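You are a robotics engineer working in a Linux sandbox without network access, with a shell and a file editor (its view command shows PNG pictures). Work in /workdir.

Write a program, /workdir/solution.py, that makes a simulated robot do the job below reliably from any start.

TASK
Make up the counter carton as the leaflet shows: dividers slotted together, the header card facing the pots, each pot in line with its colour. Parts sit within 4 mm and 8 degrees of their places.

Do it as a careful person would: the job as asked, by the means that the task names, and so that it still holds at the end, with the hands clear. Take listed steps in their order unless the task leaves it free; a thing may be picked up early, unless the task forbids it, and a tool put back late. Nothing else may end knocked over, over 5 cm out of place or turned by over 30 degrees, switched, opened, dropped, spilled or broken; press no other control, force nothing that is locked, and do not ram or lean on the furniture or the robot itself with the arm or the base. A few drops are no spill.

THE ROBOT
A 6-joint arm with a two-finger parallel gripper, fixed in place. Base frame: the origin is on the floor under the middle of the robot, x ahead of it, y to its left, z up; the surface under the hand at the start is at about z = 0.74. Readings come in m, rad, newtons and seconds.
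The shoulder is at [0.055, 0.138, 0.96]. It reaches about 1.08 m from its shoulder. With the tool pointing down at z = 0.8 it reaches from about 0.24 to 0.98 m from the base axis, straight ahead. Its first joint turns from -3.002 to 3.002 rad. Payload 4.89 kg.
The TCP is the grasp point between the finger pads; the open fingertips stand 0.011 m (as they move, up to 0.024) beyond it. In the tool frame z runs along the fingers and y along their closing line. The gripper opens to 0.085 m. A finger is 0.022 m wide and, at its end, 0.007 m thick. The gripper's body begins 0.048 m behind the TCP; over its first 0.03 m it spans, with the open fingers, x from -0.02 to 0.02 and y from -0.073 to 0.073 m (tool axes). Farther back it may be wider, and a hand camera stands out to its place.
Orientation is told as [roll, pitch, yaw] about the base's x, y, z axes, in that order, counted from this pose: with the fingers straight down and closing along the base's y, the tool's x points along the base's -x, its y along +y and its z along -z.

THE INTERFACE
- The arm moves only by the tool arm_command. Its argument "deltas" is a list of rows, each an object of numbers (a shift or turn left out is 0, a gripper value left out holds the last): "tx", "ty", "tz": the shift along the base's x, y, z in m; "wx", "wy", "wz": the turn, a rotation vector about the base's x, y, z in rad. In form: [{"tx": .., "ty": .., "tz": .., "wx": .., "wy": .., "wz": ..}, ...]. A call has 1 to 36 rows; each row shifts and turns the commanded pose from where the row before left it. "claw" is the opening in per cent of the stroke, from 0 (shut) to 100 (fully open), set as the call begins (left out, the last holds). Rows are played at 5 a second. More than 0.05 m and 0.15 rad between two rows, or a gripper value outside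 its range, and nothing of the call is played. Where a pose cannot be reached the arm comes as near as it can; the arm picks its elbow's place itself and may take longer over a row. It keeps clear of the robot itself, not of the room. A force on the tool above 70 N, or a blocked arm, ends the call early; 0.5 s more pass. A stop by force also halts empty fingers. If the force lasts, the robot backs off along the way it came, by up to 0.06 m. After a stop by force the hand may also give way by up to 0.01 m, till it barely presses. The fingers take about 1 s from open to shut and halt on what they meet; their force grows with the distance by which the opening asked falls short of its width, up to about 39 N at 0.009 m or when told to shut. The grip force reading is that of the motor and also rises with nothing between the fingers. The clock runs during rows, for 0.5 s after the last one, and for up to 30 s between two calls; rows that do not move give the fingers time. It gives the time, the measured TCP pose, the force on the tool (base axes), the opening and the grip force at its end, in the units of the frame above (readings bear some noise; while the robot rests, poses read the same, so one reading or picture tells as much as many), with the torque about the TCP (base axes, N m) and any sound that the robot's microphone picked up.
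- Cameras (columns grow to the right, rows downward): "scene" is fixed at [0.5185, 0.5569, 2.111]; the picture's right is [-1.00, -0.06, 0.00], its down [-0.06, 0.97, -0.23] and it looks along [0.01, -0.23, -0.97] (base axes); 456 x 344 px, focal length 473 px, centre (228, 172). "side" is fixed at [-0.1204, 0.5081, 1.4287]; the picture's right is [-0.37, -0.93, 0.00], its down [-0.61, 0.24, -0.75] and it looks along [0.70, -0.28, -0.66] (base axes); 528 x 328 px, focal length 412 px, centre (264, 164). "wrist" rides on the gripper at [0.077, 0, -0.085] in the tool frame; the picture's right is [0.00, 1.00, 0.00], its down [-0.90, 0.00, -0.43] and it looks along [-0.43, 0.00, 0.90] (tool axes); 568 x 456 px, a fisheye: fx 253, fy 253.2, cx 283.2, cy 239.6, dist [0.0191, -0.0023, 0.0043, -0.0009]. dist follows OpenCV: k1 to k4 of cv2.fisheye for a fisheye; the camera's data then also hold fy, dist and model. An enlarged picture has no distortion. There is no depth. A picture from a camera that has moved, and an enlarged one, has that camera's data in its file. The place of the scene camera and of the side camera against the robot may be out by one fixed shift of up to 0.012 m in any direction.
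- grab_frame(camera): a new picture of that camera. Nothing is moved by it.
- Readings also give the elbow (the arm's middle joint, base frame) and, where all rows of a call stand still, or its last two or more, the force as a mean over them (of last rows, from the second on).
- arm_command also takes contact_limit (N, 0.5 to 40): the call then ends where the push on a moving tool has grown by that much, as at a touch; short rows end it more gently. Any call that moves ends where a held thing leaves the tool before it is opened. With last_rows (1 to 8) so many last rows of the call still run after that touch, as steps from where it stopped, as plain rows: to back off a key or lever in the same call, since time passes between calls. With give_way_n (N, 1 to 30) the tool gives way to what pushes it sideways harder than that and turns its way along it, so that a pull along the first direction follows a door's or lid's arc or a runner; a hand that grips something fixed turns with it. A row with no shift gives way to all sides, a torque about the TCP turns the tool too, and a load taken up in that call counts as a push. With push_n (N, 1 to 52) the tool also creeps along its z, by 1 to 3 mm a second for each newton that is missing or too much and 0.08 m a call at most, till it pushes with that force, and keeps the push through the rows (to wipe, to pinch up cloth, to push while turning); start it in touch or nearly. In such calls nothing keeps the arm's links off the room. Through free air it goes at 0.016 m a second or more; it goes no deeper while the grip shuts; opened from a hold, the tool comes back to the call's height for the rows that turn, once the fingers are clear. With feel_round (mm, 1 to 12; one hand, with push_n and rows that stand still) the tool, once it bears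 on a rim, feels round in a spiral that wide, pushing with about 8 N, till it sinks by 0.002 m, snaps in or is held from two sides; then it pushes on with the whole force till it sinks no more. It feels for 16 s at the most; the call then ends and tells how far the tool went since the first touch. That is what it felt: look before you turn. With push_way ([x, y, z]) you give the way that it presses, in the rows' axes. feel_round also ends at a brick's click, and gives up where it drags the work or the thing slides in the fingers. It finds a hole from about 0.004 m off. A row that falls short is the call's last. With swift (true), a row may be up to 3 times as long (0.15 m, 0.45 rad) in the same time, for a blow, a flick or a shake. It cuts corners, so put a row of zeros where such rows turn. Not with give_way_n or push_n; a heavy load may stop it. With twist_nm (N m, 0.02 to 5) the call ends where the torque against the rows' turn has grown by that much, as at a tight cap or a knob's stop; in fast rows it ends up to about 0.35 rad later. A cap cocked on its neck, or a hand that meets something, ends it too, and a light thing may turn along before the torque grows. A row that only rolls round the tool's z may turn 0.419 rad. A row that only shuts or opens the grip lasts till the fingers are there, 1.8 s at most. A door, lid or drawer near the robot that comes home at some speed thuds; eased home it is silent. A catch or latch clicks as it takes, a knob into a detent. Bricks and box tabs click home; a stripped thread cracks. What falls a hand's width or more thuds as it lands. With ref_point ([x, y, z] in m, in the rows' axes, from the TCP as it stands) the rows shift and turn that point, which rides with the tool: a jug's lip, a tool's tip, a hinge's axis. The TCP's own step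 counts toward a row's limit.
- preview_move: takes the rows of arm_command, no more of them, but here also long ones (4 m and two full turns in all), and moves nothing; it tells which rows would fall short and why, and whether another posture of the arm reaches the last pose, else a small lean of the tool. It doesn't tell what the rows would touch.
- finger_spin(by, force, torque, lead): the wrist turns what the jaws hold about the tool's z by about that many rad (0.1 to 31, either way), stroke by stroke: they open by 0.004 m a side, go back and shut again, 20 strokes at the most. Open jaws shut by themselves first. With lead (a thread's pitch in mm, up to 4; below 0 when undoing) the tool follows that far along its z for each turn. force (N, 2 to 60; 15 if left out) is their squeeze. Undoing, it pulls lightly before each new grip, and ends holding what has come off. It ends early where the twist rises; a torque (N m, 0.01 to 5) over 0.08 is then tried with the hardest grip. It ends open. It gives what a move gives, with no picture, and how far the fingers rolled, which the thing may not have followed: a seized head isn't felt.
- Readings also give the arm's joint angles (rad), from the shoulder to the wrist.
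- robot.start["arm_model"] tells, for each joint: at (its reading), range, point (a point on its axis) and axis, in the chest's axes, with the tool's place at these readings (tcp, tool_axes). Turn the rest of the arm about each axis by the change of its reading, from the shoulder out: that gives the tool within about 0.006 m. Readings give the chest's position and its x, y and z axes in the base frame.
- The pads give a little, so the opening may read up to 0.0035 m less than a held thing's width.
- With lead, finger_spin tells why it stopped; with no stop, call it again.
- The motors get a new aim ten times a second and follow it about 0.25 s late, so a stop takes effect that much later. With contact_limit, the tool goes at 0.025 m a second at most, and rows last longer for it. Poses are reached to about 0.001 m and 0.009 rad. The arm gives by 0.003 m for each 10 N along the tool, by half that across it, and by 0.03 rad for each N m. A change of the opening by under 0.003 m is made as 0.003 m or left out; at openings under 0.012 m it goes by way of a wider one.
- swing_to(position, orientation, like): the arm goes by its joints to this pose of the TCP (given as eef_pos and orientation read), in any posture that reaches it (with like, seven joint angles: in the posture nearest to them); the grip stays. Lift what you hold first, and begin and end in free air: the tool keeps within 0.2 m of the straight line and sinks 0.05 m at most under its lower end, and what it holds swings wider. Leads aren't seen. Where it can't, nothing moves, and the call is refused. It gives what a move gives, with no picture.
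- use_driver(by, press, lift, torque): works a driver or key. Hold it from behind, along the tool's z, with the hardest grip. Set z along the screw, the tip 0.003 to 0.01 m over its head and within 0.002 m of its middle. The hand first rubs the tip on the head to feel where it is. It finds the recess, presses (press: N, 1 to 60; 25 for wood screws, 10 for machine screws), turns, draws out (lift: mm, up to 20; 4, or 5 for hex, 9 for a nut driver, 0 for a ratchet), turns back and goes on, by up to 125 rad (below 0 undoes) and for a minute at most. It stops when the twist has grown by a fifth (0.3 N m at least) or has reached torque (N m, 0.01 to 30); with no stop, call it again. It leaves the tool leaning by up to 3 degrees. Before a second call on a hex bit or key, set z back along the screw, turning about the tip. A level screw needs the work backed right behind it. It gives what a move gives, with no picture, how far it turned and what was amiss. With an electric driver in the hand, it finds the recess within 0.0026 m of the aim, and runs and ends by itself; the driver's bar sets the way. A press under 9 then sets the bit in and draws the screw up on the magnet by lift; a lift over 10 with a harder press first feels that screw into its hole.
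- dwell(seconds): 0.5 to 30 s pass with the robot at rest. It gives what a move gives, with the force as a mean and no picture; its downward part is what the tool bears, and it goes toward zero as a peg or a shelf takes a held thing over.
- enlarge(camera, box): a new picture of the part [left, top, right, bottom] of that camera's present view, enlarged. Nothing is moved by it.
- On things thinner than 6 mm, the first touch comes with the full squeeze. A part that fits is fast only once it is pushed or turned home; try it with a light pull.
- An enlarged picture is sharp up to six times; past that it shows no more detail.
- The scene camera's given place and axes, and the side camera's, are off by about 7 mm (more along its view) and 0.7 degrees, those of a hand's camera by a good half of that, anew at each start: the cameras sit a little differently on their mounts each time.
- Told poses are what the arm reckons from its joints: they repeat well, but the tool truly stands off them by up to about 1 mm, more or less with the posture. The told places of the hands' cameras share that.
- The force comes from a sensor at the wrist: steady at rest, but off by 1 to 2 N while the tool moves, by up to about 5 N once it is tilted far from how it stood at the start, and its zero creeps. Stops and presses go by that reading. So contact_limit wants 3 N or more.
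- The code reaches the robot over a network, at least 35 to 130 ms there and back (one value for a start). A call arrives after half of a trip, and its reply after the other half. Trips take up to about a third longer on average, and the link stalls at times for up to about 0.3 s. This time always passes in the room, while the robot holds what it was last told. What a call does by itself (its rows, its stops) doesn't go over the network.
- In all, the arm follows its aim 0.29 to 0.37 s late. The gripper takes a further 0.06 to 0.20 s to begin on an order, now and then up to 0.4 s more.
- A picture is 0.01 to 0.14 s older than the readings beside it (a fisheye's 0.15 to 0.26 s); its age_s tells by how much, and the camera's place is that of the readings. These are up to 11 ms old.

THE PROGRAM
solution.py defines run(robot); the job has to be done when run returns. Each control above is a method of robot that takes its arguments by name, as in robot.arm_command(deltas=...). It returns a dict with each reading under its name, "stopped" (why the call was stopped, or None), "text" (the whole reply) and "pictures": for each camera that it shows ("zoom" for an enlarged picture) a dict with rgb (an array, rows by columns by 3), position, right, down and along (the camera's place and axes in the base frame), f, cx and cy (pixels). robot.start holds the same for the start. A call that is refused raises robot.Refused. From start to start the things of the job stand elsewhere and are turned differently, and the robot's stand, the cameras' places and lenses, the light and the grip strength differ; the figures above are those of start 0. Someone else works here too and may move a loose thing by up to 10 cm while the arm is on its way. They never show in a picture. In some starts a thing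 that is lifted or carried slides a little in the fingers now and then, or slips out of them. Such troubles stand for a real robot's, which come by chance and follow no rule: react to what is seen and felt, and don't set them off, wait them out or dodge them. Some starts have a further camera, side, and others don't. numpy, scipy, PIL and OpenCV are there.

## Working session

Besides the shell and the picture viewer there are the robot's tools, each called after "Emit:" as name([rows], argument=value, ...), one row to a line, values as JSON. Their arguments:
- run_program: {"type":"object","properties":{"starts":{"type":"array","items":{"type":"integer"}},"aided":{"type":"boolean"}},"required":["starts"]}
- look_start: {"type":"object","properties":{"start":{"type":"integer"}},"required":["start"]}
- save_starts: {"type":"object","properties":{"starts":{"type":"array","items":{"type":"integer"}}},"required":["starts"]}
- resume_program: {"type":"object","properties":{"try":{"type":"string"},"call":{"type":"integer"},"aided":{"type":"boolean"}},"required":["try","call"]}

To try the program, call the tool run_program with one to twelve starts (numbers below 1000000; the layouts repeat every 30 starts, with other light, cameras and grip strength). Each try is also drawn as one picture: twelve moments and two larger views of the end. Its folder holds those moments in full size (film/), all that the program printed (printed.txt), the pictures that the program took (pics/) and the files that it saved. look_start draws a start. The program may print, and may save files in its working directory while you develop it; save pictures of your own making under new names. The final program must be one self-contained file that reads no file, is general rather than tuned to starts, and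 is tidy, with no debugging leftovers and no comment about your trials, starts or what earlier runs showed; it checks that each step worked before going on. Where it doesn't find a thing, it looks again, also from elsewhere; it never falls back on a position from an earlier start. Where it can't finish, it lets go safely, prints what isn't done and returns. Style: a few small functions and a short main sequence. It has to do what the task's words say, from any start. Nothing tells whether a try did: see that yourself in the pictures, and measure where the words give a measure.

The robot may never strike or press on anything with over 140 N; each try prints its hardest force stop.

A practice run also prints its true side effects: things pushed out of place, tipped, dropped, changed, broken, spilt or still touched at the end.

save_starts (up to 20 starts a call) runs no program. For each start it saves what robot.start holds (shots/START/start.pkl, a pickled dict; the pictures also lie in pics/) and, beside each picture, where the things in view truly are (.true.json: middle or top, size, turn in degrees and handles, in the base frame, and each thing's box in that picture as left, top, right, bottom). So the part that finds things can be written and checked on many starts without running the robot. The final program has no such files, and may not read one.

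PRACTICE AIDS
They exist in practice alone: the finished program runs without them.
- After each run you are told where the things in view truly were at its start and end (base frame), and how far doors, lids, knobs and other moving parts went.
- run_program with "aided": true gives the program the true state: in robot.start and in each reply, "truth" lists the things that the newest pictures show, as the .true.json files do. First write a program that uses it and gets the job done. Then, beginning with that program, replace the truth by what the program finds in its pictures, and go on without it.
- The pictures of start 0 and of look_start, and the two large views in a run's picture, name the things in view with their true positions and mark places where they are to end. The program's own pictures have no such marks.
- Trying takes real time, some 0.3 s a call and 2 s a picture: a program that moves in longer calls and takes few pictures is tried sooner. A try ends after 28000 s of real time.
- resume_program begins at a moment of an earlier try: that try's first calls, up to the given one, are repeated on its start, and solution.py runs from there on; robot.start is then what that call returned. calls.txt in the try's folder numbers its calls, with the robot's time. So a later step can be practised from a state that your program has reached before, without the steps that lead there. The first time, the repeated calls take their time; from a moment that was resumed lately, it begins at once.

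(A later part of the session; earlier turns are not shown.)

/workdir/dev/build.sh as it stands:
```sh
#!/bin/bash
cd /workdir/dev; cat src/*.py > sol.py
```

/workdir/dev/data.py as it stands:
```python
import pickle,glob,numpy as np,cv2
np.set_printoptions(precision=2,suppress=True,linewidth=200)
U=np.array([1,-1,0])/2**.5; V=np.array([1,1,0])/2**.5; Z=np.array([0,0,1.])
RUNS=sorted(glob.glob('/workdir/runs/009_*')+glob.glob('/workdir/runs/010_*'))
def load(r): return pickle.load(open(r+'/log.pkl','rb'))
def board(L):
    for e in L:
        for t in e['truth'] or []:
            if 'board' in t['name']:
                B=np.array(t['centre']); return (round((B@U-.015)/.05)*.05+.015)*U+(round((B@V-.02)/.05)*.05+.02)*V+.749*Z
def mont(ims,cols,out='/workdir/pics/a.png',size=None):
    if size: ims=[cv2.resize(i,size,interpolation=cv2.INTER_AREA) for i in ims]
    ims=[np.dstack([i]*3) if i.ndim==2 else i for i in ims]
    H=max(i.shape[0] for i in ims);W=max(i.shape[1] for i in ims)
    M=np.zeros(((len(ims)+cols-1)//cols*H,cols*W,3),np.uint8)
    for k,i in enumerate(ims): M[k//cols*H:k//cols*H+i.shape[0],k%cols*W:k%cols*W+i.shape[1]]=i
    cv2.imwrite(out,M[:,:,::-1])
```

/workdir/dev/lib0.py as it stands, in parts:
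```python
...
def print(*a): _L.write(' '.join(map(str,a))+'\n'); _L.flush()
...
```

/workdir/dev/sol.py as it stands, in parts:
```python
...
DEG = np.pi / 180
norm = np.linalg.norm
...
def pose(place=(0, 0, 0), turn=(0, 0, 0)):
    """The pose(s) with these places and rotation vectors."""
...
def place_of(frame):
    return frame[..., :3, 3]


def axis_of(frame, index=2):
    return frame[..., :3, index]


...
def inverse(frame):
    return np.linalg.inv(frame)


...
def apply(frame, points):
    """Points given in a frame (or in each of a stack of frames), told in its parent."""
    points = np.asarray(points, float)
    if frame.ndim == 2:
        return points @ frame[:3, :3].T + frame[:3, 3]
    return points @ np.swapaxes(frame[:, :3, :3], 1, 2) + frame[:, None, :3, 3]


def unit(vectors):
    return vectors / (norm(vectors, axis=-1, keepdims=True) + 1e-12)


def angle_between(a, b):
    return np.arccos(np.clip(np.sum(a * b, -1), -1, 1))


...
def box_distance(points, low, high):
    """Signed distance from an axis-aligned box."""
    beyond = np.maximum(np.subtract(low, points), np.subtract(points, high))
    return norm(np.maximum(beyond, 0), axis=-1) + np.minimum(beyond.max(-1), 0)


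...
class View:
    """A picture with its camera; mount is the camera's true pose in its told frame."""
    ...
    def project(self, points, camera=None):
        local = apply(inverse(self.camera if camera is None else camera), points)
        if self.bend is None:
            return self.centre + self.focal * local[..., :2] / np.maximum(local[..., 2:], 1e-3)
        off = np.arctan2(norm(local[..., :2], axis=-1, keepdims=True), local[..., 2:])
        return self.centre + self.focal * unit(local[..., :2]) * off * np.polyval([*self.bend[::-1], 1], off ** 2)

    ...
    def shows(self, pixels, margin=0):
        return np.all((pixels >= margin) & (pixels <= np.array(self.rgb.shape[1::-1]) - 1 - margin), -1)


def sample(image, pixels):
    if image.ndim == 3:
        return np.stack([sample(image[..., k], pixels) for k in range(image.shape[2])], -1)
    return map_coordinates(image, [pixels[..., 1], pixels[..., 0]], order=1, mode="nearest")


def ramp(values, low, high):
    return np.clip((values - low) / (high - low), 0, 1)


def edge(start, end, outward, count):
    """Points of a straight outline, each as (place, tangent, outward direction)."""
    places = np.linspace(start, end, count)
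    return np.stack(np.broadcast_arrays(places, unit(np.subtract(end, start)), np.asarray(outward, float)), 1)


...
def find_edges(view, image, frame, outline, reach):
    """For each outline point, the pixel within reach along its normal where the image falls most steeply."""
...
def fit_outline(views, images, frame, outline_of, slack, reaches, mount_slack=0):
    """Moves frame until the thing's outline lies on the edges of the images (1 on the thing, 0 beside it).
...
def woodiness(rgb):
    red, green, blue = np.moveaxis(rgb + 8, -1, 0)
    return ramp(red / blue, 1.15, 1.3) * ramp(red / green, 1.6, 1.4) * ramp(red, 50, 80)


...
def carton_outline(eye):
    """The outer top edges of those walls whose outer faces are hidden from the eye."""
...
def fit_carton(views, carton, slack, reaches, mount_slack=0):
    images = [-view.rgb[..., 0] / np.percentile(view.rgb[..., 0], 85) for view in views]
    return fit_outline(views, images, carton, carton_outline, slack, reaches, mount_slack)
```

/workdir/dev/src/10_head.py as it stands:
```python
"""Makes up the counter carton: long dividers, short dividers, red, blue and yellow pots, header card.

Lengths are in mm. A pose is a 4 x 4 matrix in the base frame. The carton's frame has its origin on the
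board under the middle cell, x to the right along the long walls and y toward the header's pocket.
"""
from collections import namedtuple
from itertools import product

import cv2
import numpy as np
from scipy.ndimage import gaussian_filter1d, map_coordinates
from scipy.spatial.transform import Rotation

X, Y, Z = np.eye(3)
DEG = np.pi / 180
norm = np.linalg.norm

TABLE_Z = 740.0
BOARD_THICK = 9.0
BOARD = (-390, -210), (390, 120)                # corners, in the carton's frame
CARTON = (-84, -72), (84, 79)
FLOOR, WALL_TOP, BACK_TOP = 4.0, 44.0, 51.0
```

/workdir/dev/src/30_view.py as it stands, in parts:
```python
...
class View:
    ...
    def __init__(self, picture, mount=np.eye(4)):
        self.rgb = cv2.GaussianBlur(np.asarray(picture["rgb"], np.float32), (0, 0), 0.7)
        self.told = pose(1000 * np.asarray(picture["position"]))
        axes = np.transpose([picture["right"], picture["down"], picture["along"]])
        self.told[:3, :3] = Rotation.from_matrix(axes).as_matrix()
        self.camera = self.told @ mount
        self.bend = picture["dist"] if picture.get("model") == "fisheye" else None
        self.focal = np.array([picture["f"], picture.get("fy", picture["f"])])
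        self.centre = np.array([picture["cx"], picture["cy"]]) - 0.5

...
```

```bash
cd /workdir/dev; cat > t5.py <<'E'
from data import *
import sol,time
from sol import *
from scipy.optimize import least_squares
out={};D=[]
for r in RUNS:
    L=load(r); B=board(L); C=pose((B+.045*V)*1000,-45*DEG*Z)
    allv=[View(e['pic']) for e in L if e['tag']=='cal']; vs=allv[1::2]
    c,m,q=fit_carton(vs,C,[20,20,5,0,0,0],[15,8,3,1,1],[5,5,5,.02,.02,.02])
    E=[]
    for v in allv:
        v.camera=v.told@m; eye=place_of(inverse(c)@v.camera)
        E.append(find_edges(v,-v.rgb[...,0]/200,c,carton_outline(eye),4))
    def res(x):
        o=[]
        for v,(P,f,n) in zip(allv,E):
            P=P.copy(); side=abs(P[:,0])==84; back=P[:,2]==51; front=~side&~back
            P[side,0]+=np.sign(P[side,0])*x[9]; P[back,1]+=x[10]; P[back,2]+=x[11]
            p=v.project(apply(c@pose(x[:3]),P),v.told@m@pose(x[3:6],x[6:9]/1000))
            if v.bend is not None: p=p+x[12:14]+n*x[14]
            o.append(((p-f)*n).sum(1))
        return np.concatenate(o)
    s=least_squares(res,np.zeros(15),loss='cauchy',f_scale=.3)
    print(r[-9:],place_of(inverse(C)@c)+s.x[:3],s.x[9:],np.median(abs(s.fun)).round(2))
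E
python3 t5.py
```

```text
09_start1 [-0.38 -1.27 -1.88] [ 1.49  2.77  1.39 -0.14 -0.2  -0.44] 0.15
09_start2 [-0.44 -0.26 -1.37] [ 0.17  0.28  1.78 -0.11 -0.2  -0.51] 0.14
09_start3 [-0.04  1.85 -0.88] [-1.56 -2.18  0.04 -0.17 -0.23 -0.23] 0.15
09_start4 [ 0.12  1.48 -0.7 ] [-1.27 -1.92  0.65 -0.11 -0.21 -0.35] 0.15
start1006 [-0.64 -1.2  -1.56] [ 1.27  2.53  1.   -0.17 -0.23 -0.2 ] 0.13
0_start11 [ 0.78  1.02 -1.42] [-1.23 -1.86  0.82 -0.15 -0.26 -0.26] 0.15
_start118 [ 0.1   1.   -0.33] [-1.22 -1.93  0.56 -0.17 -0.2  -0.23] 0.13
0_start13 [-0.33 -2.29 -1.2 ] [ 0.89  2.05  0.77 -0.19 -0.19 -0.31] 0.16
0_start17 [ 0.01 -1.39 -1.72] [ 1.1   2.43  0.24 -0.17 -0.24 -0.4 ] 0.17
0_start50 [ 0.59 -1.45 -1.41] [ 1.39  3.14  0.58 -0.09 -0.22 -0.37] 0.18
10_start7 [-0.29 -1.81 -1.52] [ 1.94  3.73  1.27 -0.16 -0.23 -0.32] 0.15
0_start86 [ 0.17  2.22 -0.6 ] [-2.6  -4.43  0.8  -0.17 -0.22 -0.42] 0.1
```

```bash
cd /workdir/dev; sed -i 's/FLOOR, WALL_TOP, BACK_TOP = 4.0, 44.0, 51.0/FLOOR, WALL_TOP, BACK_TOP = 4.0, 43.0, 51.0/' src/10_head.py; sed -i 's/picture\["cy"\]\]) - 0.5/picture["cy"]]) - 0.6/' src/30_view.py; ./build.sh; cat > t4.py <<'E'
from data import *
from sol import *
out={}
for r in RUNS:
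    L=load(r); B=board(L); C=pose((B+.045*V)*1000,-45*DEG*Z)
    vs=[View(e['pic']) for e in L if e['tag']=='cal'][1::2]
    c,m,q=fit_carton(vs,C,[20,20,5,0,0,0],[15,8,3,1,1],[5,5,5,.02,.02,.02]); out[r]=(c,m)
pickle.dump(out,open('cal.pkl','wb'))
ims=[]
for r in [RUNS[5],RUNS[7],RUNS[8]]:
    L=load(r); g=lambda t,i:[e for e in L if e['tag']==t][i]['pic']['rgb']
    ims+=[g('rack',3),g('rack',9),g('abovez',1),g('abovez',2),g('after',3)]
mont(ims,5,size=(380,380))
E
python3 t4.py
```

```text
(no output)
```

View /workdir/pics/a.png

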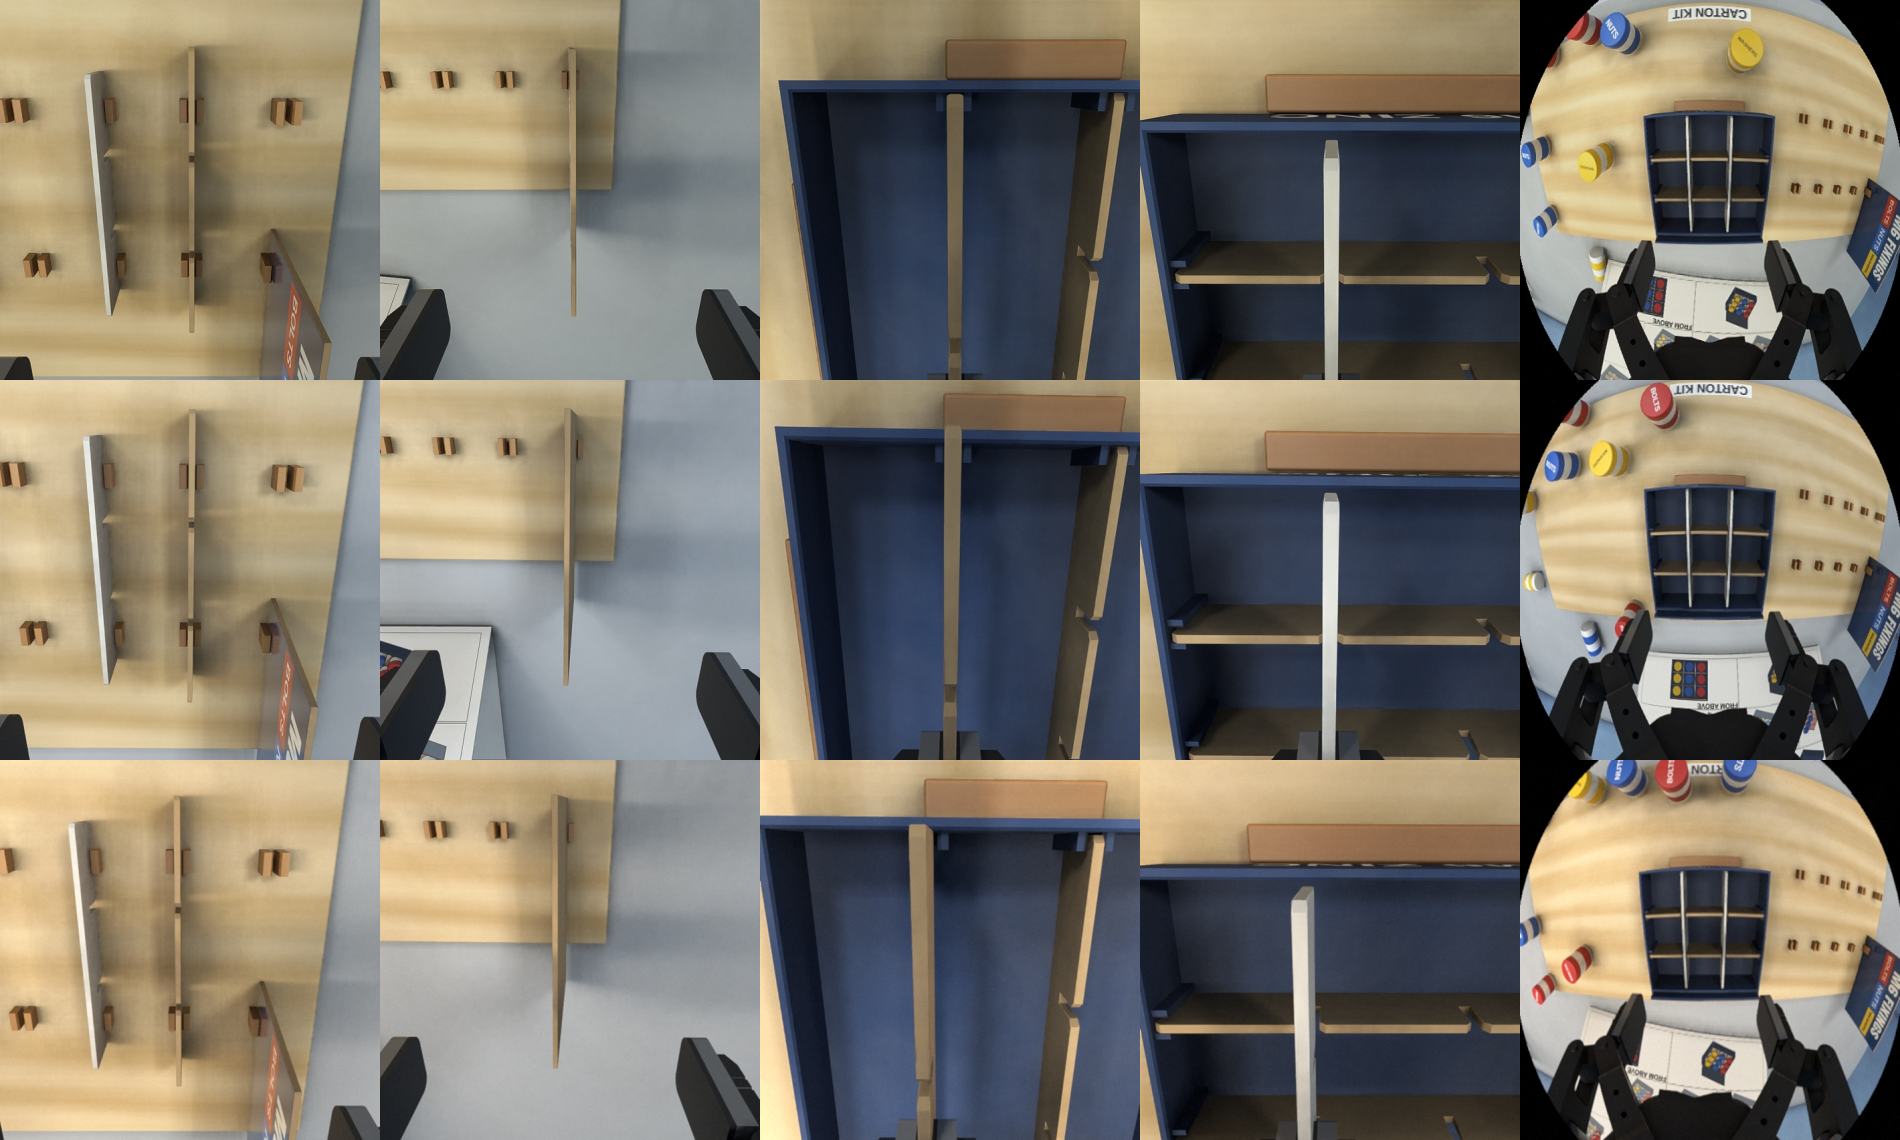

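```bash
cd /workdir/dev; cat > t6.py <<'E'
from data import *
from sol import *
cal=pickle.load(open('cal.pkl','rb'))
ims=[];S={}
for r in RUNS:
    L=load(r); c,m=cal[r]; st={}
    for e in L:
        if e['tag'] not in('survey','pot','potheld','lying','over') or e['pic'].get('model')!='fisheye' and e['tag']!='lying': continue
        v=View(e['pic'],m)
        lg=np.log(v.rgb+8)
        w=woodiness(v.rgb)>.9; gb=(lg[...,1]-lg[...,2])[w]; rg=(lg[...,0]-lg[...,1])[w]
        if v.bend is not None: st.setdefault('wood',[]).append([np.median(rg),np.median(gb)])
        for t in e['truth']:
            if 'pot' not in t['name']: continue
            p=np.array(t['centre'])*1000
            if t['tilt']<3 and v.bend is not None and norm(p-place_of(v.camera))<350:
                a=np.arange(12)*30*DEG; px=v.project(p+np.c_[16*np.cos(a),16*np.sin(a),30+0*a])
                if px[:,1].max()>270 and e['tag']!='potheld' or not v.shows(px,30).all(): continue
                q=np.median(sample(lg,px),0)
                if q.max()>4: st.setdefault(t['name'][:3],[]).append([q[0]-q[1],q[1]-q[2]])
            if t['tilt']>80 and v.bend is None and norm(v.project(p)-284)<100 and len(ims)<8:
                d=U if (p-place_of(c))@U>400 else V; n=unit(np.cross(d,p-place_of(v.camera)))
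                g=p+np.arange(-40,40,.2)[None,:,None]*d+np.arange(-25,25,.2)[:,None,None]*n
                im=sample(v.rgb,v.project(g)).astype(np.uint8); im[::4,::50]=(0,255,0); im[30,::4]=im[220,::4]=(0,255,0); ims.append(im)
    print(r[-6:],*[f"{k} rg{np.percentile(x,[3,97],axis=0)[:,0]} gb{np.percentile(x,[3,97],axis=0)[:,1]}" for k,x in sorted(st.items())])
mont(ims,4)
E
python3 t6.py
```

```text
start1 blu rg[-0.54 -0.16] gb[-0.58 -0.02] red rg[0.62 0.99] gb[0.   0.13] wood rg[0.1  0.11] gb[0.25 0.26] yel rg[0.1  0.15] gb[0.78 1.14]
start2 blu rg[-0.32 -0.18] gb[-0.5  -0.37] red rg[0.69 1.01] gb[-0.03  0.14] wood rg[0.1  0.14] gb[0.27 0.29] yel rg[-0.21  0.2 ] gb[-0.2   1.19]
start3 blu rg[-0.46 -0.22] gb[-0.52 -0.37] red rg[0.58 1.01] gb[0.04 0.12] wood rg[0.15 0.16] gb[0.31 0.32] yel rg[0.15 0.2 ] gb[0.77 1.15]
start4 blu rg[-0.55 -0.24] gb[-0.59 -0.4 ] red rg[-0.23  0.97] gb[-0.42  0.05] wood rg[0.09 0.1 ] gb[0.23 0.24] yel rg[0.07 0.16] gb[0.6 1. ]
rt1006 blu rg[-0.47 -0.4 ] gb[-0.52 -0.45] red rg[0.69 0.93] gb[0.08 0.21] wood rg[0.15 0.16] gb[0.33 0.35] yel rg[0.15 0.61] gb[0.15 1.17]
tart11 blu rg[-0.56 -0.25] gb[-0.55 -0.39] red rg[0.68 1.  ] gb[0.04 0.07] wood rg[0.1  0.11] gb[0.27 0.28] yel rg[0.09 0.16] gb[0.86 1.1 ]
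art118 blu rg[-0.51 -0.28] gb[-0.62 -0.48] red rg[0.75 1.03] gb[-0.03  0.06] wood rg[0.12 0.13] gb[0.25 0.26] yel rg[0.16 0.18] gb[0.63 1.2 ]
tart13 blu rg[-0.55  0.2 ] gb[-0.59 -0.18] red rg[0.69 1.01] gb[-0.05  0.04] wood rg[0.1  0.11] gb[0.23 0.24] yel rg[-0.01  0.41] gb[-0.21  1.13]
tart17 blu rg[-0.44  0.38] gb[-0.52 -0.11] red rg[0.16 1.04] gb[0.03 0.11] wood rg[0.13 0.15] gb[0.27 0.29] yel rg[-0.05  0.19] gb[0.17 1.01]
tart50 blu rg[-0.42 -0.16] gb[-0.53 -0.39] red rg[0.71 0.88] gb[0.04 0.11] wood rg[0.18 0.19] gb[0.3  0.31] yel rg[0.22 0.24] gb[0.87 1.24]
start7 blu rg[-0.53 -0.23] gb[-0.56 -0.38] red rg[0.67 0.96] gb[-0.05  0.07] wood rg[0.11 0.12] gb[0.28 0.29] yel rg[0.02 0.17] gb[0.32 1.08]
tart86 blu rg[-0.49 -0.23] gb[-0.54 -0.39] red rg[0.71 0.96] gb[0.02 0.13] wood rg[0.13 0.14] gb[0.28 0.29] yel rg[0.1 0.2] gb[0.71 1.05]
```

View /workdir/pics/a.png

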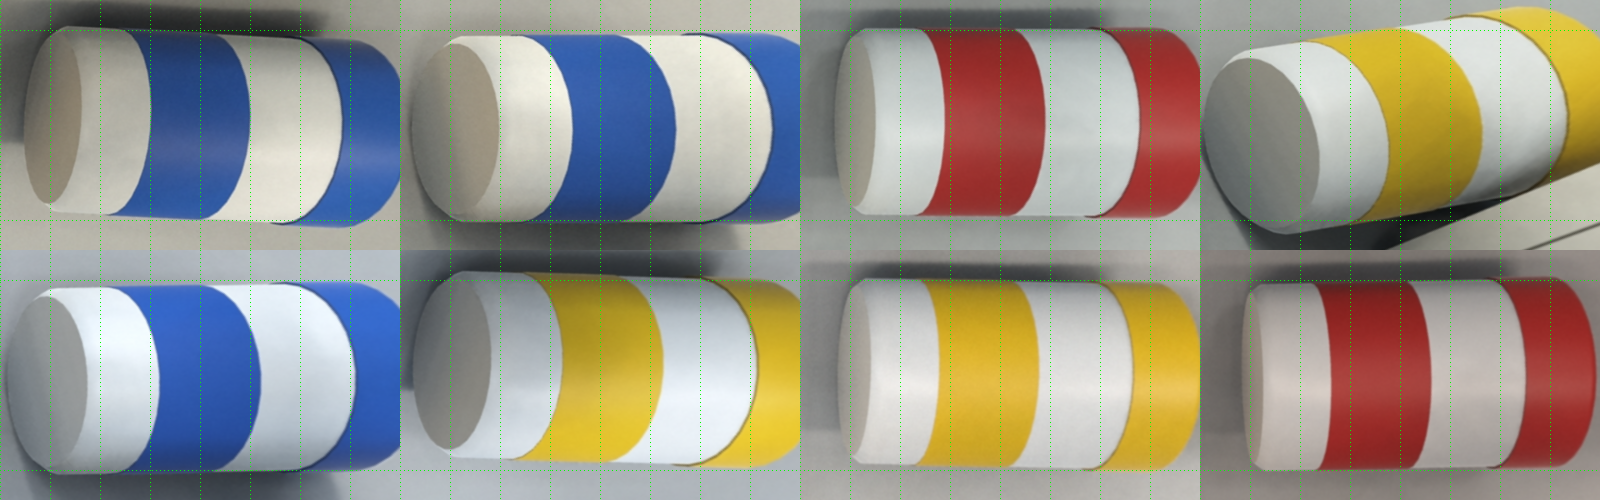

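```bash
cd /workdir/dev; cat >> src/10_head.py <<'E'

POT_HALF, LID_RADIUS, BODY_RADIUS = 30.0, 19.0, 18.0
BAND, LID = (-18.0, 0.0), (16.0, 30.0)          # coloured stretches, along the axis from the pot's middle
COLOURS = ("red", "blue", "yellow")             # columns from left to right, as on the header
COLUMN_PITCH, ROW_PITCH = 55.0, 47.0

Pot = namedtuple("Pot", "colour pose score")
E
cat > src/50_pots.py <<'E'


# ---------------------------------------------------------------- finding pots

def tint(view, colour, carton=None):
    """How much each pixel has a pot's colour. Over the navy carton, blue has to be bright as well."""
    red, green, blue = np.moveaxis(np.log(view.rgb + 8), -1, 0)
    if colour == "red":
        return ramp(red - green, 0.38, 0.6) * ramp(green - blue, 0.5, 0.3)
    if colour == "yellow":
        return ramp(green - blue, 0.42, 0.7) * ramp(red - green, 0.5, 0.35)
    gate = np.ones_like(red)
    if carton is not None:
        corners = np.array(list(product(*zip(*CARTON), (0, BACK_TOP))))
        skin = view.project(apply(carton, (corners[:, None] + corners).reshape(-1, 3) / 2))
        cv2.fillConvexPoly(gate, cv2.convexHull(np.clip(skin, -5000, 5000).astype(np.int32)), 0)
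        strength = (view.rgb[..., 2] - view.rgb[..., 0]) / np.percentile(view.rgb[..., 0], 85)
        gate = np.maximum(gate, ramp(strength, 0.26, 0.38))
    return ramp(blue - red, 0.35, 0.65) * gate


def pot_samples(frames, eye):
    """For pots at these poses: coloured points, white points and points just beside, with their weights."""
    middle, up = place_of(frames)[:, None], axis_of(frames)[:, None]
    facing = np.sum(unit(eye - middle) * up, -1)
    across = unit(np.cross(up, eye - middle))
    toward = np.cross(across, up)

    def points(radius, heights, angles):
        height, angle = np.array(list(product(heights, angles)), float).T[..., None]
        out = np.cos(angle * DEG) * toward + np.sin(angle * DEG) * across
        return middle + height * up + radius * out, out

    def side(*heights):
        places, out = points(BODY_RADIUS, heights, (-55, -25, 0, 25, 55))
        return places, np.maximum(np.sum(out * unit(eye - places), -1) - 0.1, 0)

    def fixed(weight, *where):
        places = points(*where)[0]
        return places, np.broadcast_to(np.maximum(weight, 0), places.shape[:2])

    circle = range(0, 360, 20)
    coloured = side(-14, -9, -4, 20, 26), fixed(facing, 15, [POT_HALF], circle)
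    white = side(-24, 4, 8, 12), fixed(-facing, 12, [-POT_HALF], circle)
    beside = (fixed(1.0, 23, (-9, 8, 23), (-90, 90)), fixed(facing > 0, 23, [POT_HALF + 2], range(120, 241, 30)),
              fixed(facing <= 0, 21, [POT_HALF + 4], range(-60, 61, 30)),
              fixed(facing > 0, 28, [-POT_HALF], range(-60, 61, 30)))
    return [[np.concatenate(part, 1) for part in zip(*group)] for group in (coloured, white, beside)]


def pot_scores(views, tints, frames):
    """How well pots at these poses explain the colour in the views: near 1 for a true pot."""
    sums, weights = np.zeros((2, 3, len(frames)))
    for view, image in zip(views, tints):
        lit = ramp(view.rgb.max(-1), 30, 55)
        for k, (places, weight) in enumerate(pot_samples(frames, place_of(view.camera))):
            pixels = view.project(places)
            weight = weight * view.shows(pixels) * sample(lit, pixels)
            sums[k] += np.sum(weight * sample(image, pixels), 1)
            weights[k] += weight.sum(1)
    return (1, -0.8, -0.7) @ (sums / (weights + 1.5))


def pot_outline(eye):
    """The visible borders of a pot's coloured parts, in its own frame."""
    bearing, parts = np.arctan2(eye[1], eye[0]), []
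    for radius, (low, high) in ((BODY_RADIUS, BAND), (LID_RADIUS, LID)):
        limb = np.arccos(min(radius / norm(eye[:2]), 1))
        near, far = np.linspace(-0.85, 0.85, 14) * limb, np.linspace(limb, 2 * np.pi - limb, 24)
        top_seen = high == POT_HALF and eye[2] > high
        arcs = [(high, far, 1, 0)] if top_seen else []
        if norm(eye[:2]) - radius > 0.15 * norm(eye):
            arcs += [(low, near, 0, -1)] + [(high, near, 0, 1)] * (not top_seen)
            for angle in (bearing - limb, bearing + limb):
                out = np.cos(angle) * X + np.sin(angle) * Y
                parts.append(edge(radius * out + (low + 2) * Z, radius * out + (high - 2) * Z, out, 4))
        elif high == POT_HALF:
            arcs.append((low, near if top_seen else far, 1, 0))
        for height, angles, radial, axial in arcs:
            out = np.outer(np.cos(bearing + angles), X) + np.outer(np.sin(bearing + angles), Y)
            parts.append(np.stack([radius * out + height * Z, np.cross(Z, out), radial * out + axial * Z], 1))
    return np.concatenate(parts)


def fit_pot(views, tints, colour, frame, slack):
    frame = fit_outline(views, tints, frame, pot_outline, slack, (7, 4, 2, 2))[0]
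    return Pot(colour, frame, pot_scores(views, tints, frame[None])[0])


def resting_poses(carton, spots):
    """The poses in which a pot could rest at these spots (x and y in the carton's frame)."""
    off_board, off_carton = box_distance(spots, *BOARD), box_distance(spots, *CARTON)
    floors = ((-BOARD_THICK, off_board > 0), (0, (off_board < 5) & (off_carton > 10)),
              (FLOOR, off_carton < -15), (WALL_TOP, off_carton < 5), (FLOOR + 2 * POT_HALF, off_carton < -5))
    feet = np.concatenate([np.insert(spots[where], 2, height, 1) for height, where in floors])
    lying = pose(LID_RADIUS * Z, np.outer(np.arange(0, 360, 20) * DEG, Z)) @ pose(turn=90 * DEG * Y)
    attitudes = np.concatenate([pose(POT_HALF * Z, [0 * X, np.pi * X]), lying])
    return (carton @ pose(feet)[:, None] @ attitudes).reshape(-1, 4, 4)


def find_pots(views, carton, colour, near=None):
    """The pots of one colour in the views, on the whole work area or only near a place."""
    tints = [tint(view, colour, carton) for view in views]
    spots = np.mgrid[-480:560:7, -260:280:7].reshape(2, -1).T.astype(float)
    places = apply(carton, np.insert(spots, 2, 40, 1))
    keep = np.ones(len(spots), bool) if near is None else norm((places - near)[:, :2], axis=1) < 130
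    hints = [sample(cv2.dilate(image, np.ones((21, 21))), view.project(places)) for view, image in zip(views, tints)]
    frames = resting_poses(carton, spots[keep & (np.max(hints, 0) > 0.6)])
    if not len(frames):
        return []
    lids = apply(frames, [20 * Z])[:, 0]
    frames = frames[np.max([sample(cv2.blur(image, (9, 9)), view.project(lids))
                            for view, image in zip(views, tints)], 0) > 0.3]
    scores, pots = pot_scores(views, tints, frames), []
    for _ in range(12):
        if not len(scores) or scores.max() < 0.4:
            break
        frame = frames[scores.argmax()]
        slack = (5, 5, 0.2, 0.004, 0.004, 0) if abs(axis_of(frame)[2]) > 0.7 else (0.2, 5, 5, 0.2, 0.004, 0)
        pot = fit_pot(views, tints, colour, frame, slack)
        if pot.score > 0.5 and all(norm(place_of(pot.pose) - place_of(other.pose)) > 30 for other in pots):
            pots.append(pot)
        scores[norm((place_of(frames) - place_of(frame))[:, :2], axis=1) < 32] = 0
    return pots
E
./build.sh; cat > t7.py <<'E'
from data import *
from sol import *
import time,sys
cal=pickle.load(open('cal.pkl','rb'))
for r in RUNS:
    L=load(r); c,m=cal[r]
    W=[e for e in L if e['pic'].get('model')=='fisheye']
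    sets=[[e for e in W if e['tag']=='over']]+[[e] for e in W if e['tag']=='survey'][-1:]
    for es in sets:
        vs=[View(e['pic'],m) for e in es]; T={tuple(t['centre']):t for e in es for t in e['truth'] if 'pot' in t['name']}
        t0=time.time(); P=[p for col in COLOURS for p in find_pots(vs,c,col)]; dt=time.time()-t0
        good=[];fp=[];err=[]
        for p in P:
            k=min(T,key=lambda k:norm(np.array(k)*1000-place_of(p.pose))) if T else None
            d=norm(np.array(k)*1000-place_of(p.pose)) if T else 99
            if d<8 and p.colour in T[k]['name'] and abs(angle_between(axis_of(p.pose),Z)/DEG-T[k]['tilt'])<10: good.append(p.score);err.append(d);T.pop(k)
            else: fp.append((p.colour[0],np.round(place_of(inverse(c)@p.pose)).tolist(),round(float(p.score),2),round(float(p.pose[2,2]),1)))
        print(r[-6:],len(es),f'{dt:.1f}s n={len(good)} min={min(good):.2f} err={max(err):.1f}','FP',fp,'MISS',[(t['name'][0],np.round(apply(inverse(c),np.array(k)*1000)).tolist(),t['tilt']) for k,t in T.items()])
E
python3 t7.py
```

```text
start1 2 2.9s n=9 min=0.67 err=3.0 FP [('y', [-33.0, -136.0, 30.0], 0.53, -1.0)] MISS []
start1 1 1.8s n=5 min=0.58 err=2.0 FP [('r', [-22.0, -58.0, 73.0], 0.57, 1.0), ('r', [-75.0, 6.0, 62.0], 0.58, -0.0), ('r', [-74.0, 56.0, 62.0], 0.56, 0.0), ('r', [-74.0, -42.0, 62.0], 0.55, 0.0), ('b', [-42.0, 90.0, 19.0], 0.58, 0.0), ('y', [52.0, 52.0, 83.0], 0.57, -0.0)] MISS [('r', [-55.0, 48.0, 35.0], 0), ('r', [-56.0, 1.0, 35.0], 0), ('r', [-54.0, -47.0, 35.0], 0), ('y', [55.0, 47.0, 35.0], 0)]
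start2 2 2.8s n=8 min=0.54 err=3.4 FP [('y', [353.0, -210.0, 21.0], 0.82, 1.0)] MISS [('y', [350.0, -208.0, 30.0], 0)]
start2 1 1.6s n=5 min=0.58 err=2.5 FP [('r', [-73.0, 55.0, 62.0], 0.58, 0.0), ('r', [150.0, 232.0, 21.0], 0.51, -1.0), ('b', [-13.0, 69.0, 62.0], 0.55, 0.0), ('b', [-37.0, 93.0, 19.0], 0.55, 0.0), ('b', [-41.0, 29.0, 23.0], 0.51, 0.0), ('y', [59.0, 54.0, 83.0], 0.57, 0.0)] MISS [('r', [-55.0, 47.0, 34.0], 0), ('b', [1.0, 48.0, 34.0], 0), ('y', [56.0, 46.0, 34.0], 0), ('y', [447.0, -115.0, 10.0], 90)]
start3 2 2.8s n=9 min=0.59 err=2.8 FP [] MISS []
start3 1 1.7s n=7 min=0.59 err=2.1 FP [('r', [-20.0, -19.0, 73.0], 0.53, 1.0), ('b', [-5.0, 69.0, 62.0], 0.55, 0.0), ('b', [-39.0, 31.0, 23.0], 0.53, 0.0), ('b', [-39.0, 89.0, 19.0], 0.62, -0.0), ('b', [-23.0, -48.0, 62.0], 0.62, -0.0), ('y', [60.0, 53.0, 83.0], 0.58, 0.0)] MISS [('b', [0.0, 45.0, 34.0], 0), ('y', [56.0, 45.0, 34.0], 0)]
start4 2 2.7s n=9 min=0.72 err=3.2 FP [] MISS []
start4 1 1.7s n=6 min=0.64 err=3.4 FP [('r', [366.0, 126.0, 21.0], 0.67, 1.0), ('r', [-21.0, 21.0, 73.0], 0.57, 1.0), ('b', [-8.0, 57.0, 73.0], 0.6, -1.0), ('b', [-24.0, -48.0, 62.0], 0.6, -0.0), ('y', [60.0, 55.0, 83.0], 0.59, 0.0)] MISS [('r', [361.0, 119.0, 30.0], 0), ('b', [0.0, 46.0, 34.0], 0), ('y', [55.0, 47.0, 34.0], 0)]
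rt1006 2 2.6s n=9 min=0.66 err=2.2 FP [] MISS []
rt1006 1 1.4s n=6 min=0.62 err=2.1 FP [('r', [-120.0, -33.0, 19.0], 0.52, 0.0), ('r', [-119.0, 25.0, 19.0], 0.54, -0.0), ('r', [-118.0, 81.0, 19.0], 0.54, -0.0), ('b', [-60.0, 90.0, 19.0], 0.56, -0.0), ('b', [-24.0, 66.0, 62.0], 0.56, -0.0), ('y', [53.0, -1.0, 83.0], 0.65, 0.0), ('y', [59.0, 27.0, 62.0], 0.5, -0.0)] MISS [('b', [-0.0, 46.0, 34.0], 0), ('b', [293.0, 172.0, 9.0], 90), ('y', [56.0, -1.0, 34.0], 0)]
tart11 2 2.7s n=7 min=0.60 err=3.2 FP [] MISS [('b', [338.0, -57.0, 30.0], 0), ('y', [257.0, 173.0, 10.0], 90)]
tart11 1 1.7s n=3 min=0.54 err=3.1 FP [('r', [-76.0, -0.0, 62.0], 0.62, 0.0), ('r', [-76.0, 55.0, 62.0], 0.61, 0.0), ('r', [-118.0, 82.0, 19.0], 0.54, -0.0), ('r', [-42.0, 54.0, 83.0], 0.51, 0.0), ('r', [455.0, -140.0, 10.0], 0.6, -0.0), ('b', [-61.0, 92.0, 19.0], 0.59, -0.0), ('b', [-59.0, 26.0, 23.0], 0.58, -0.0), ('b', [-25.0, 66.0, 62.0], 0.59, -0.0), ('y', [40.0, 60.0, 62.0], 0.65, 0.0), ('y', [85.0, -19.0, 73.0], 0.53, 1.0)] MISS [('r', [437.0, -140.0, 9.0], 90), ('r', [-56.0, 46.0, 34.0], 0), ('r', [-56.0, -0.0, 34.0], 0), ('b', [-1.0, 48.0, 34.0], 0), ('y', [53.0, 48.0, 34.0], 0), ('y', [257.0, 173.0, 10.0], 90)]
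art118 2 3.0s n=9 min=0.67 err=1.8 FP [] MISS []
art118 1 2.0s n=8 min=0.54 err=2.2 FP [('r', [-116.0, 86.0, 19.0], 0.61, -0.0), ('b', [-60.0, 27.0, 23.0], 0.61, -0.0), ('b', [-53.0, -25.0, 23.0], 0.61, 0.0), ('b', [-60.0, 91.0, 19.0], 0.59, -0.0), ('b', [-24.0, 65.0, 62.0], 0.6, -0.0), ('b', [-25.0, 15.0, 62.0], 0.57, 0.0), ('y', [40.0, 60.0, 62.0], 0.66, -0.0), ('y', [339.0, 155.0, 21.0], 0.58, -1.0), ('y', [85.0, -19.0, 73.0], 0.58, 1.0), ('y', [68.0, 54.0, 83.0], 0.58, 0.0)] MISS [('y', [55.0, 48.0, 33.0], 0)]
tart13 2 2.6s n=9 min=0.66 err=4.3 FP [] MISS []
tart13 1 1.5s n=5 min=0.55 err=3.7 FP [('r', [-75.0, 8.0, 62.0], 0.6, 0.0), ('r', [-119.0, -31.0, 19.0], 0.51, -0.0), ('r', [-76.0, 55.0, 62.0], 0.59, 0.0), ('r', [-119.0, 25.0, 19.0], 0.52, -0.0), ('r', [-119.0, 81.0, 19.0], 0.58, -0.0), ('b', [-60.0, 90.0, 19.0], 0.59, -0.0), ('b', [-59.0, 26.0, 23.0], 0.6, -0.0), ('y', [40.0, 61.0, 62.0], 0.65, 0.0), ('y', [85.0, -16.0, 73.0], 0.56, 1.0)] MISS [('r', [-55.0, 48.0, 34.0], 0), ('r', [-54.0, 2.0, 34.0], 0), ('b', [-0.0, 48.0, 34.0], 0), ('y', [56.0, 49.0, 34.0], 0)]
tart17 2 2.7s n=9 min=0.61 err=3.2 FP [] MISS []
tart17 1 1.5s n=5 min=0.54 err=2.8 FP [('r', [393.0, 110.0, 21.0], 0.58, -1.0), ('r', [-114.0, 86.0, 19.0], 0.61, -0.0), ('r', [-116.0, 25.0, 19.0], 0.52, 0.0), ('b', [-58.0, 90.0, 19.0], 0.55, -0.0), ('b', [-58.0, 27.0, 23.0], 0.53, -0.0), ('y', [41.0, 59.0, 62.0], 0.64, 0.0), ('y', [84.0, -20.0, 73.0], 0.53, 1.0)] MISS [('r', [384.0, 94.0, 31.0], 0), ('b', [-0.0, 47.0, 35.0], 0), ('y', [55.0, 47.0, 35.0], 0), ('y', [446.0, -155.0, 10.0], 90)]
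tart50 2 2.3s n=8 min=0.52 err=3.1 FP [] MISS [('b', [203.0, -20.0, 30.0], 0)]
tart50 1 1.4s n=2 min=0.51 err=2.0 FP [('r', [-75.0, 8.0, 62.0], 0.62, -0.0), ('r', [-75.0, 55.0, 62.0], 0.63, -0.0), ('r', [-119.0, 24.0, 19.0], 0.52, 0.0), ('r', [-115.0, 86.0, 19.0], 0.58, -0.0), ('r', [-8.0, 222.0, 10.0], 0.58, -0.0), ('r', [-31.0, -15.0, 62.0], 0.5, -0.0), ('r', [8.0, 193.0, 10.0], 0.54, 0.0), ('b', [-60.0, -36.0, 23.0], 0.65, -0.0), ('b', [-60.0, 89.0, 19.0], 0.55, -0.0), ('b', [-60.0, 28.0, 23.0], 0.54, -0.0), ('y', [79.0, -13.0, 73.0], 0.55, 1.0), ('y', [53.0, 47.0, 83.0], 0.65, -0.0), ('y', [40.0, 13.0, 62.0], 0.54, 0.0)] MISS [('r', [442.0, -144.0, 9.0], 90), ('r', [-55.0, 47.0, 34.0], 0), ('r', [-56.0, 0.0, 34.0], 0), ('b', [0.0, 47.0, 34.0], 0), ('b', [-1.0, -47.0, 34.0], 0), ('y', [54.0, 46.0, 34.0], 0), ('y', [55.0, 1.0, 34.0], 0)]
start7 2 2.6s n=8 min=0.61 err=3.4 FP [] MISS [('r', [258.0, 173.0, 10.0], 90)]
start7 1 1.6s n=5 min=0.52 err=1.7 FP [('r', [-75.0, 56.0, 62.0], 0.62, 0.0), ('r', [-76.0, 7.0, 62.0], 0.6, 0.0), ('r', [-120.0, 83.0, 19.0], 0.59, -0.0), ('r', [-121.0, 25.0, 19.0], 0.53, -0.0), ('b', [-61.0, -34.0, 23.0], 0.72, 0.0), ('b', [-26.0, -38.0, 62.0], 0.63, 0.0), ('b', [-62.0, 27.0, 23.0], 0.57, -0.0), ('b', [-61.0, 91.0, 19.0], 0.55, -0.0), ('b', [-24.0, 66.0, 62.0], 0.6, -0.0), ('b', [12.0, -50.0, 73.0], 0.53, -1.0), ('y', [41.0, 59.0, 62.0], 0.66, 0.0), ('y', [83.0, -13.0, 73.0], 0.55, 1.0), ('y', [67.0, 53.0, 83.0], 0.58, 0.0), ('y', [87.0, 23.0, 73.0], 0.54, 1.0)] MISS [('r', [-54.0, 47.0, 34.0], 0), ('r', [-55.0, 0.0, 34.0], 0), ('b', [0.0, -47.0, 34.0], 0), ('y', [55.0, 47.0, 34.0], 0)]
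tart86 2 2.4s n=7 min=0.61 err=3.1 FP [] MISS [('b', [332.0, -91.0, 30.0], 0), ('b', [137.0, -43.0, 30.0], 0)]
tart86 1 1.6s n=2 min=0.69 err=2.0 FP [('r', [-75.0, 9.0, 62.0], 0.59, 0.0), ('r', [-77.0, 55.0, 62.0], 0.58, 0.0), ('r', [-120.0, 26.0, 19.0], 0.56, -0.0), ('r', [-120.0, 82.0, 19.0], 0.53, -0.0), ('r', [-26.0, -11.0, 62.0], 0.52, -0.0), ('b', [-60.0, 91.0, 19.0], 0.56, -0.0), ('b', [-61.0, 27.0, 23.0], 0.55, -0.0), ('y', [40.0, 60.0, 62.0], 0.65, 0.0), ('y', [85.0, -19.0, 73.0], 0.57, 1.0)] MISS [('r', [-56.0, 48.0, 34.0], 0), ('r', [-55.0, 1.0, 34.0], 0), ('b', [0.0, 47.0, 34.0], 0), ('b', [1.0, 1.0, 34.0], 0), ('b', [442.0, -91.0, 9.0], 90), ('y', [443.0, 78.0, 9.0], 90), ('y', [55.0, 48.0, 34.0], 0)]
```

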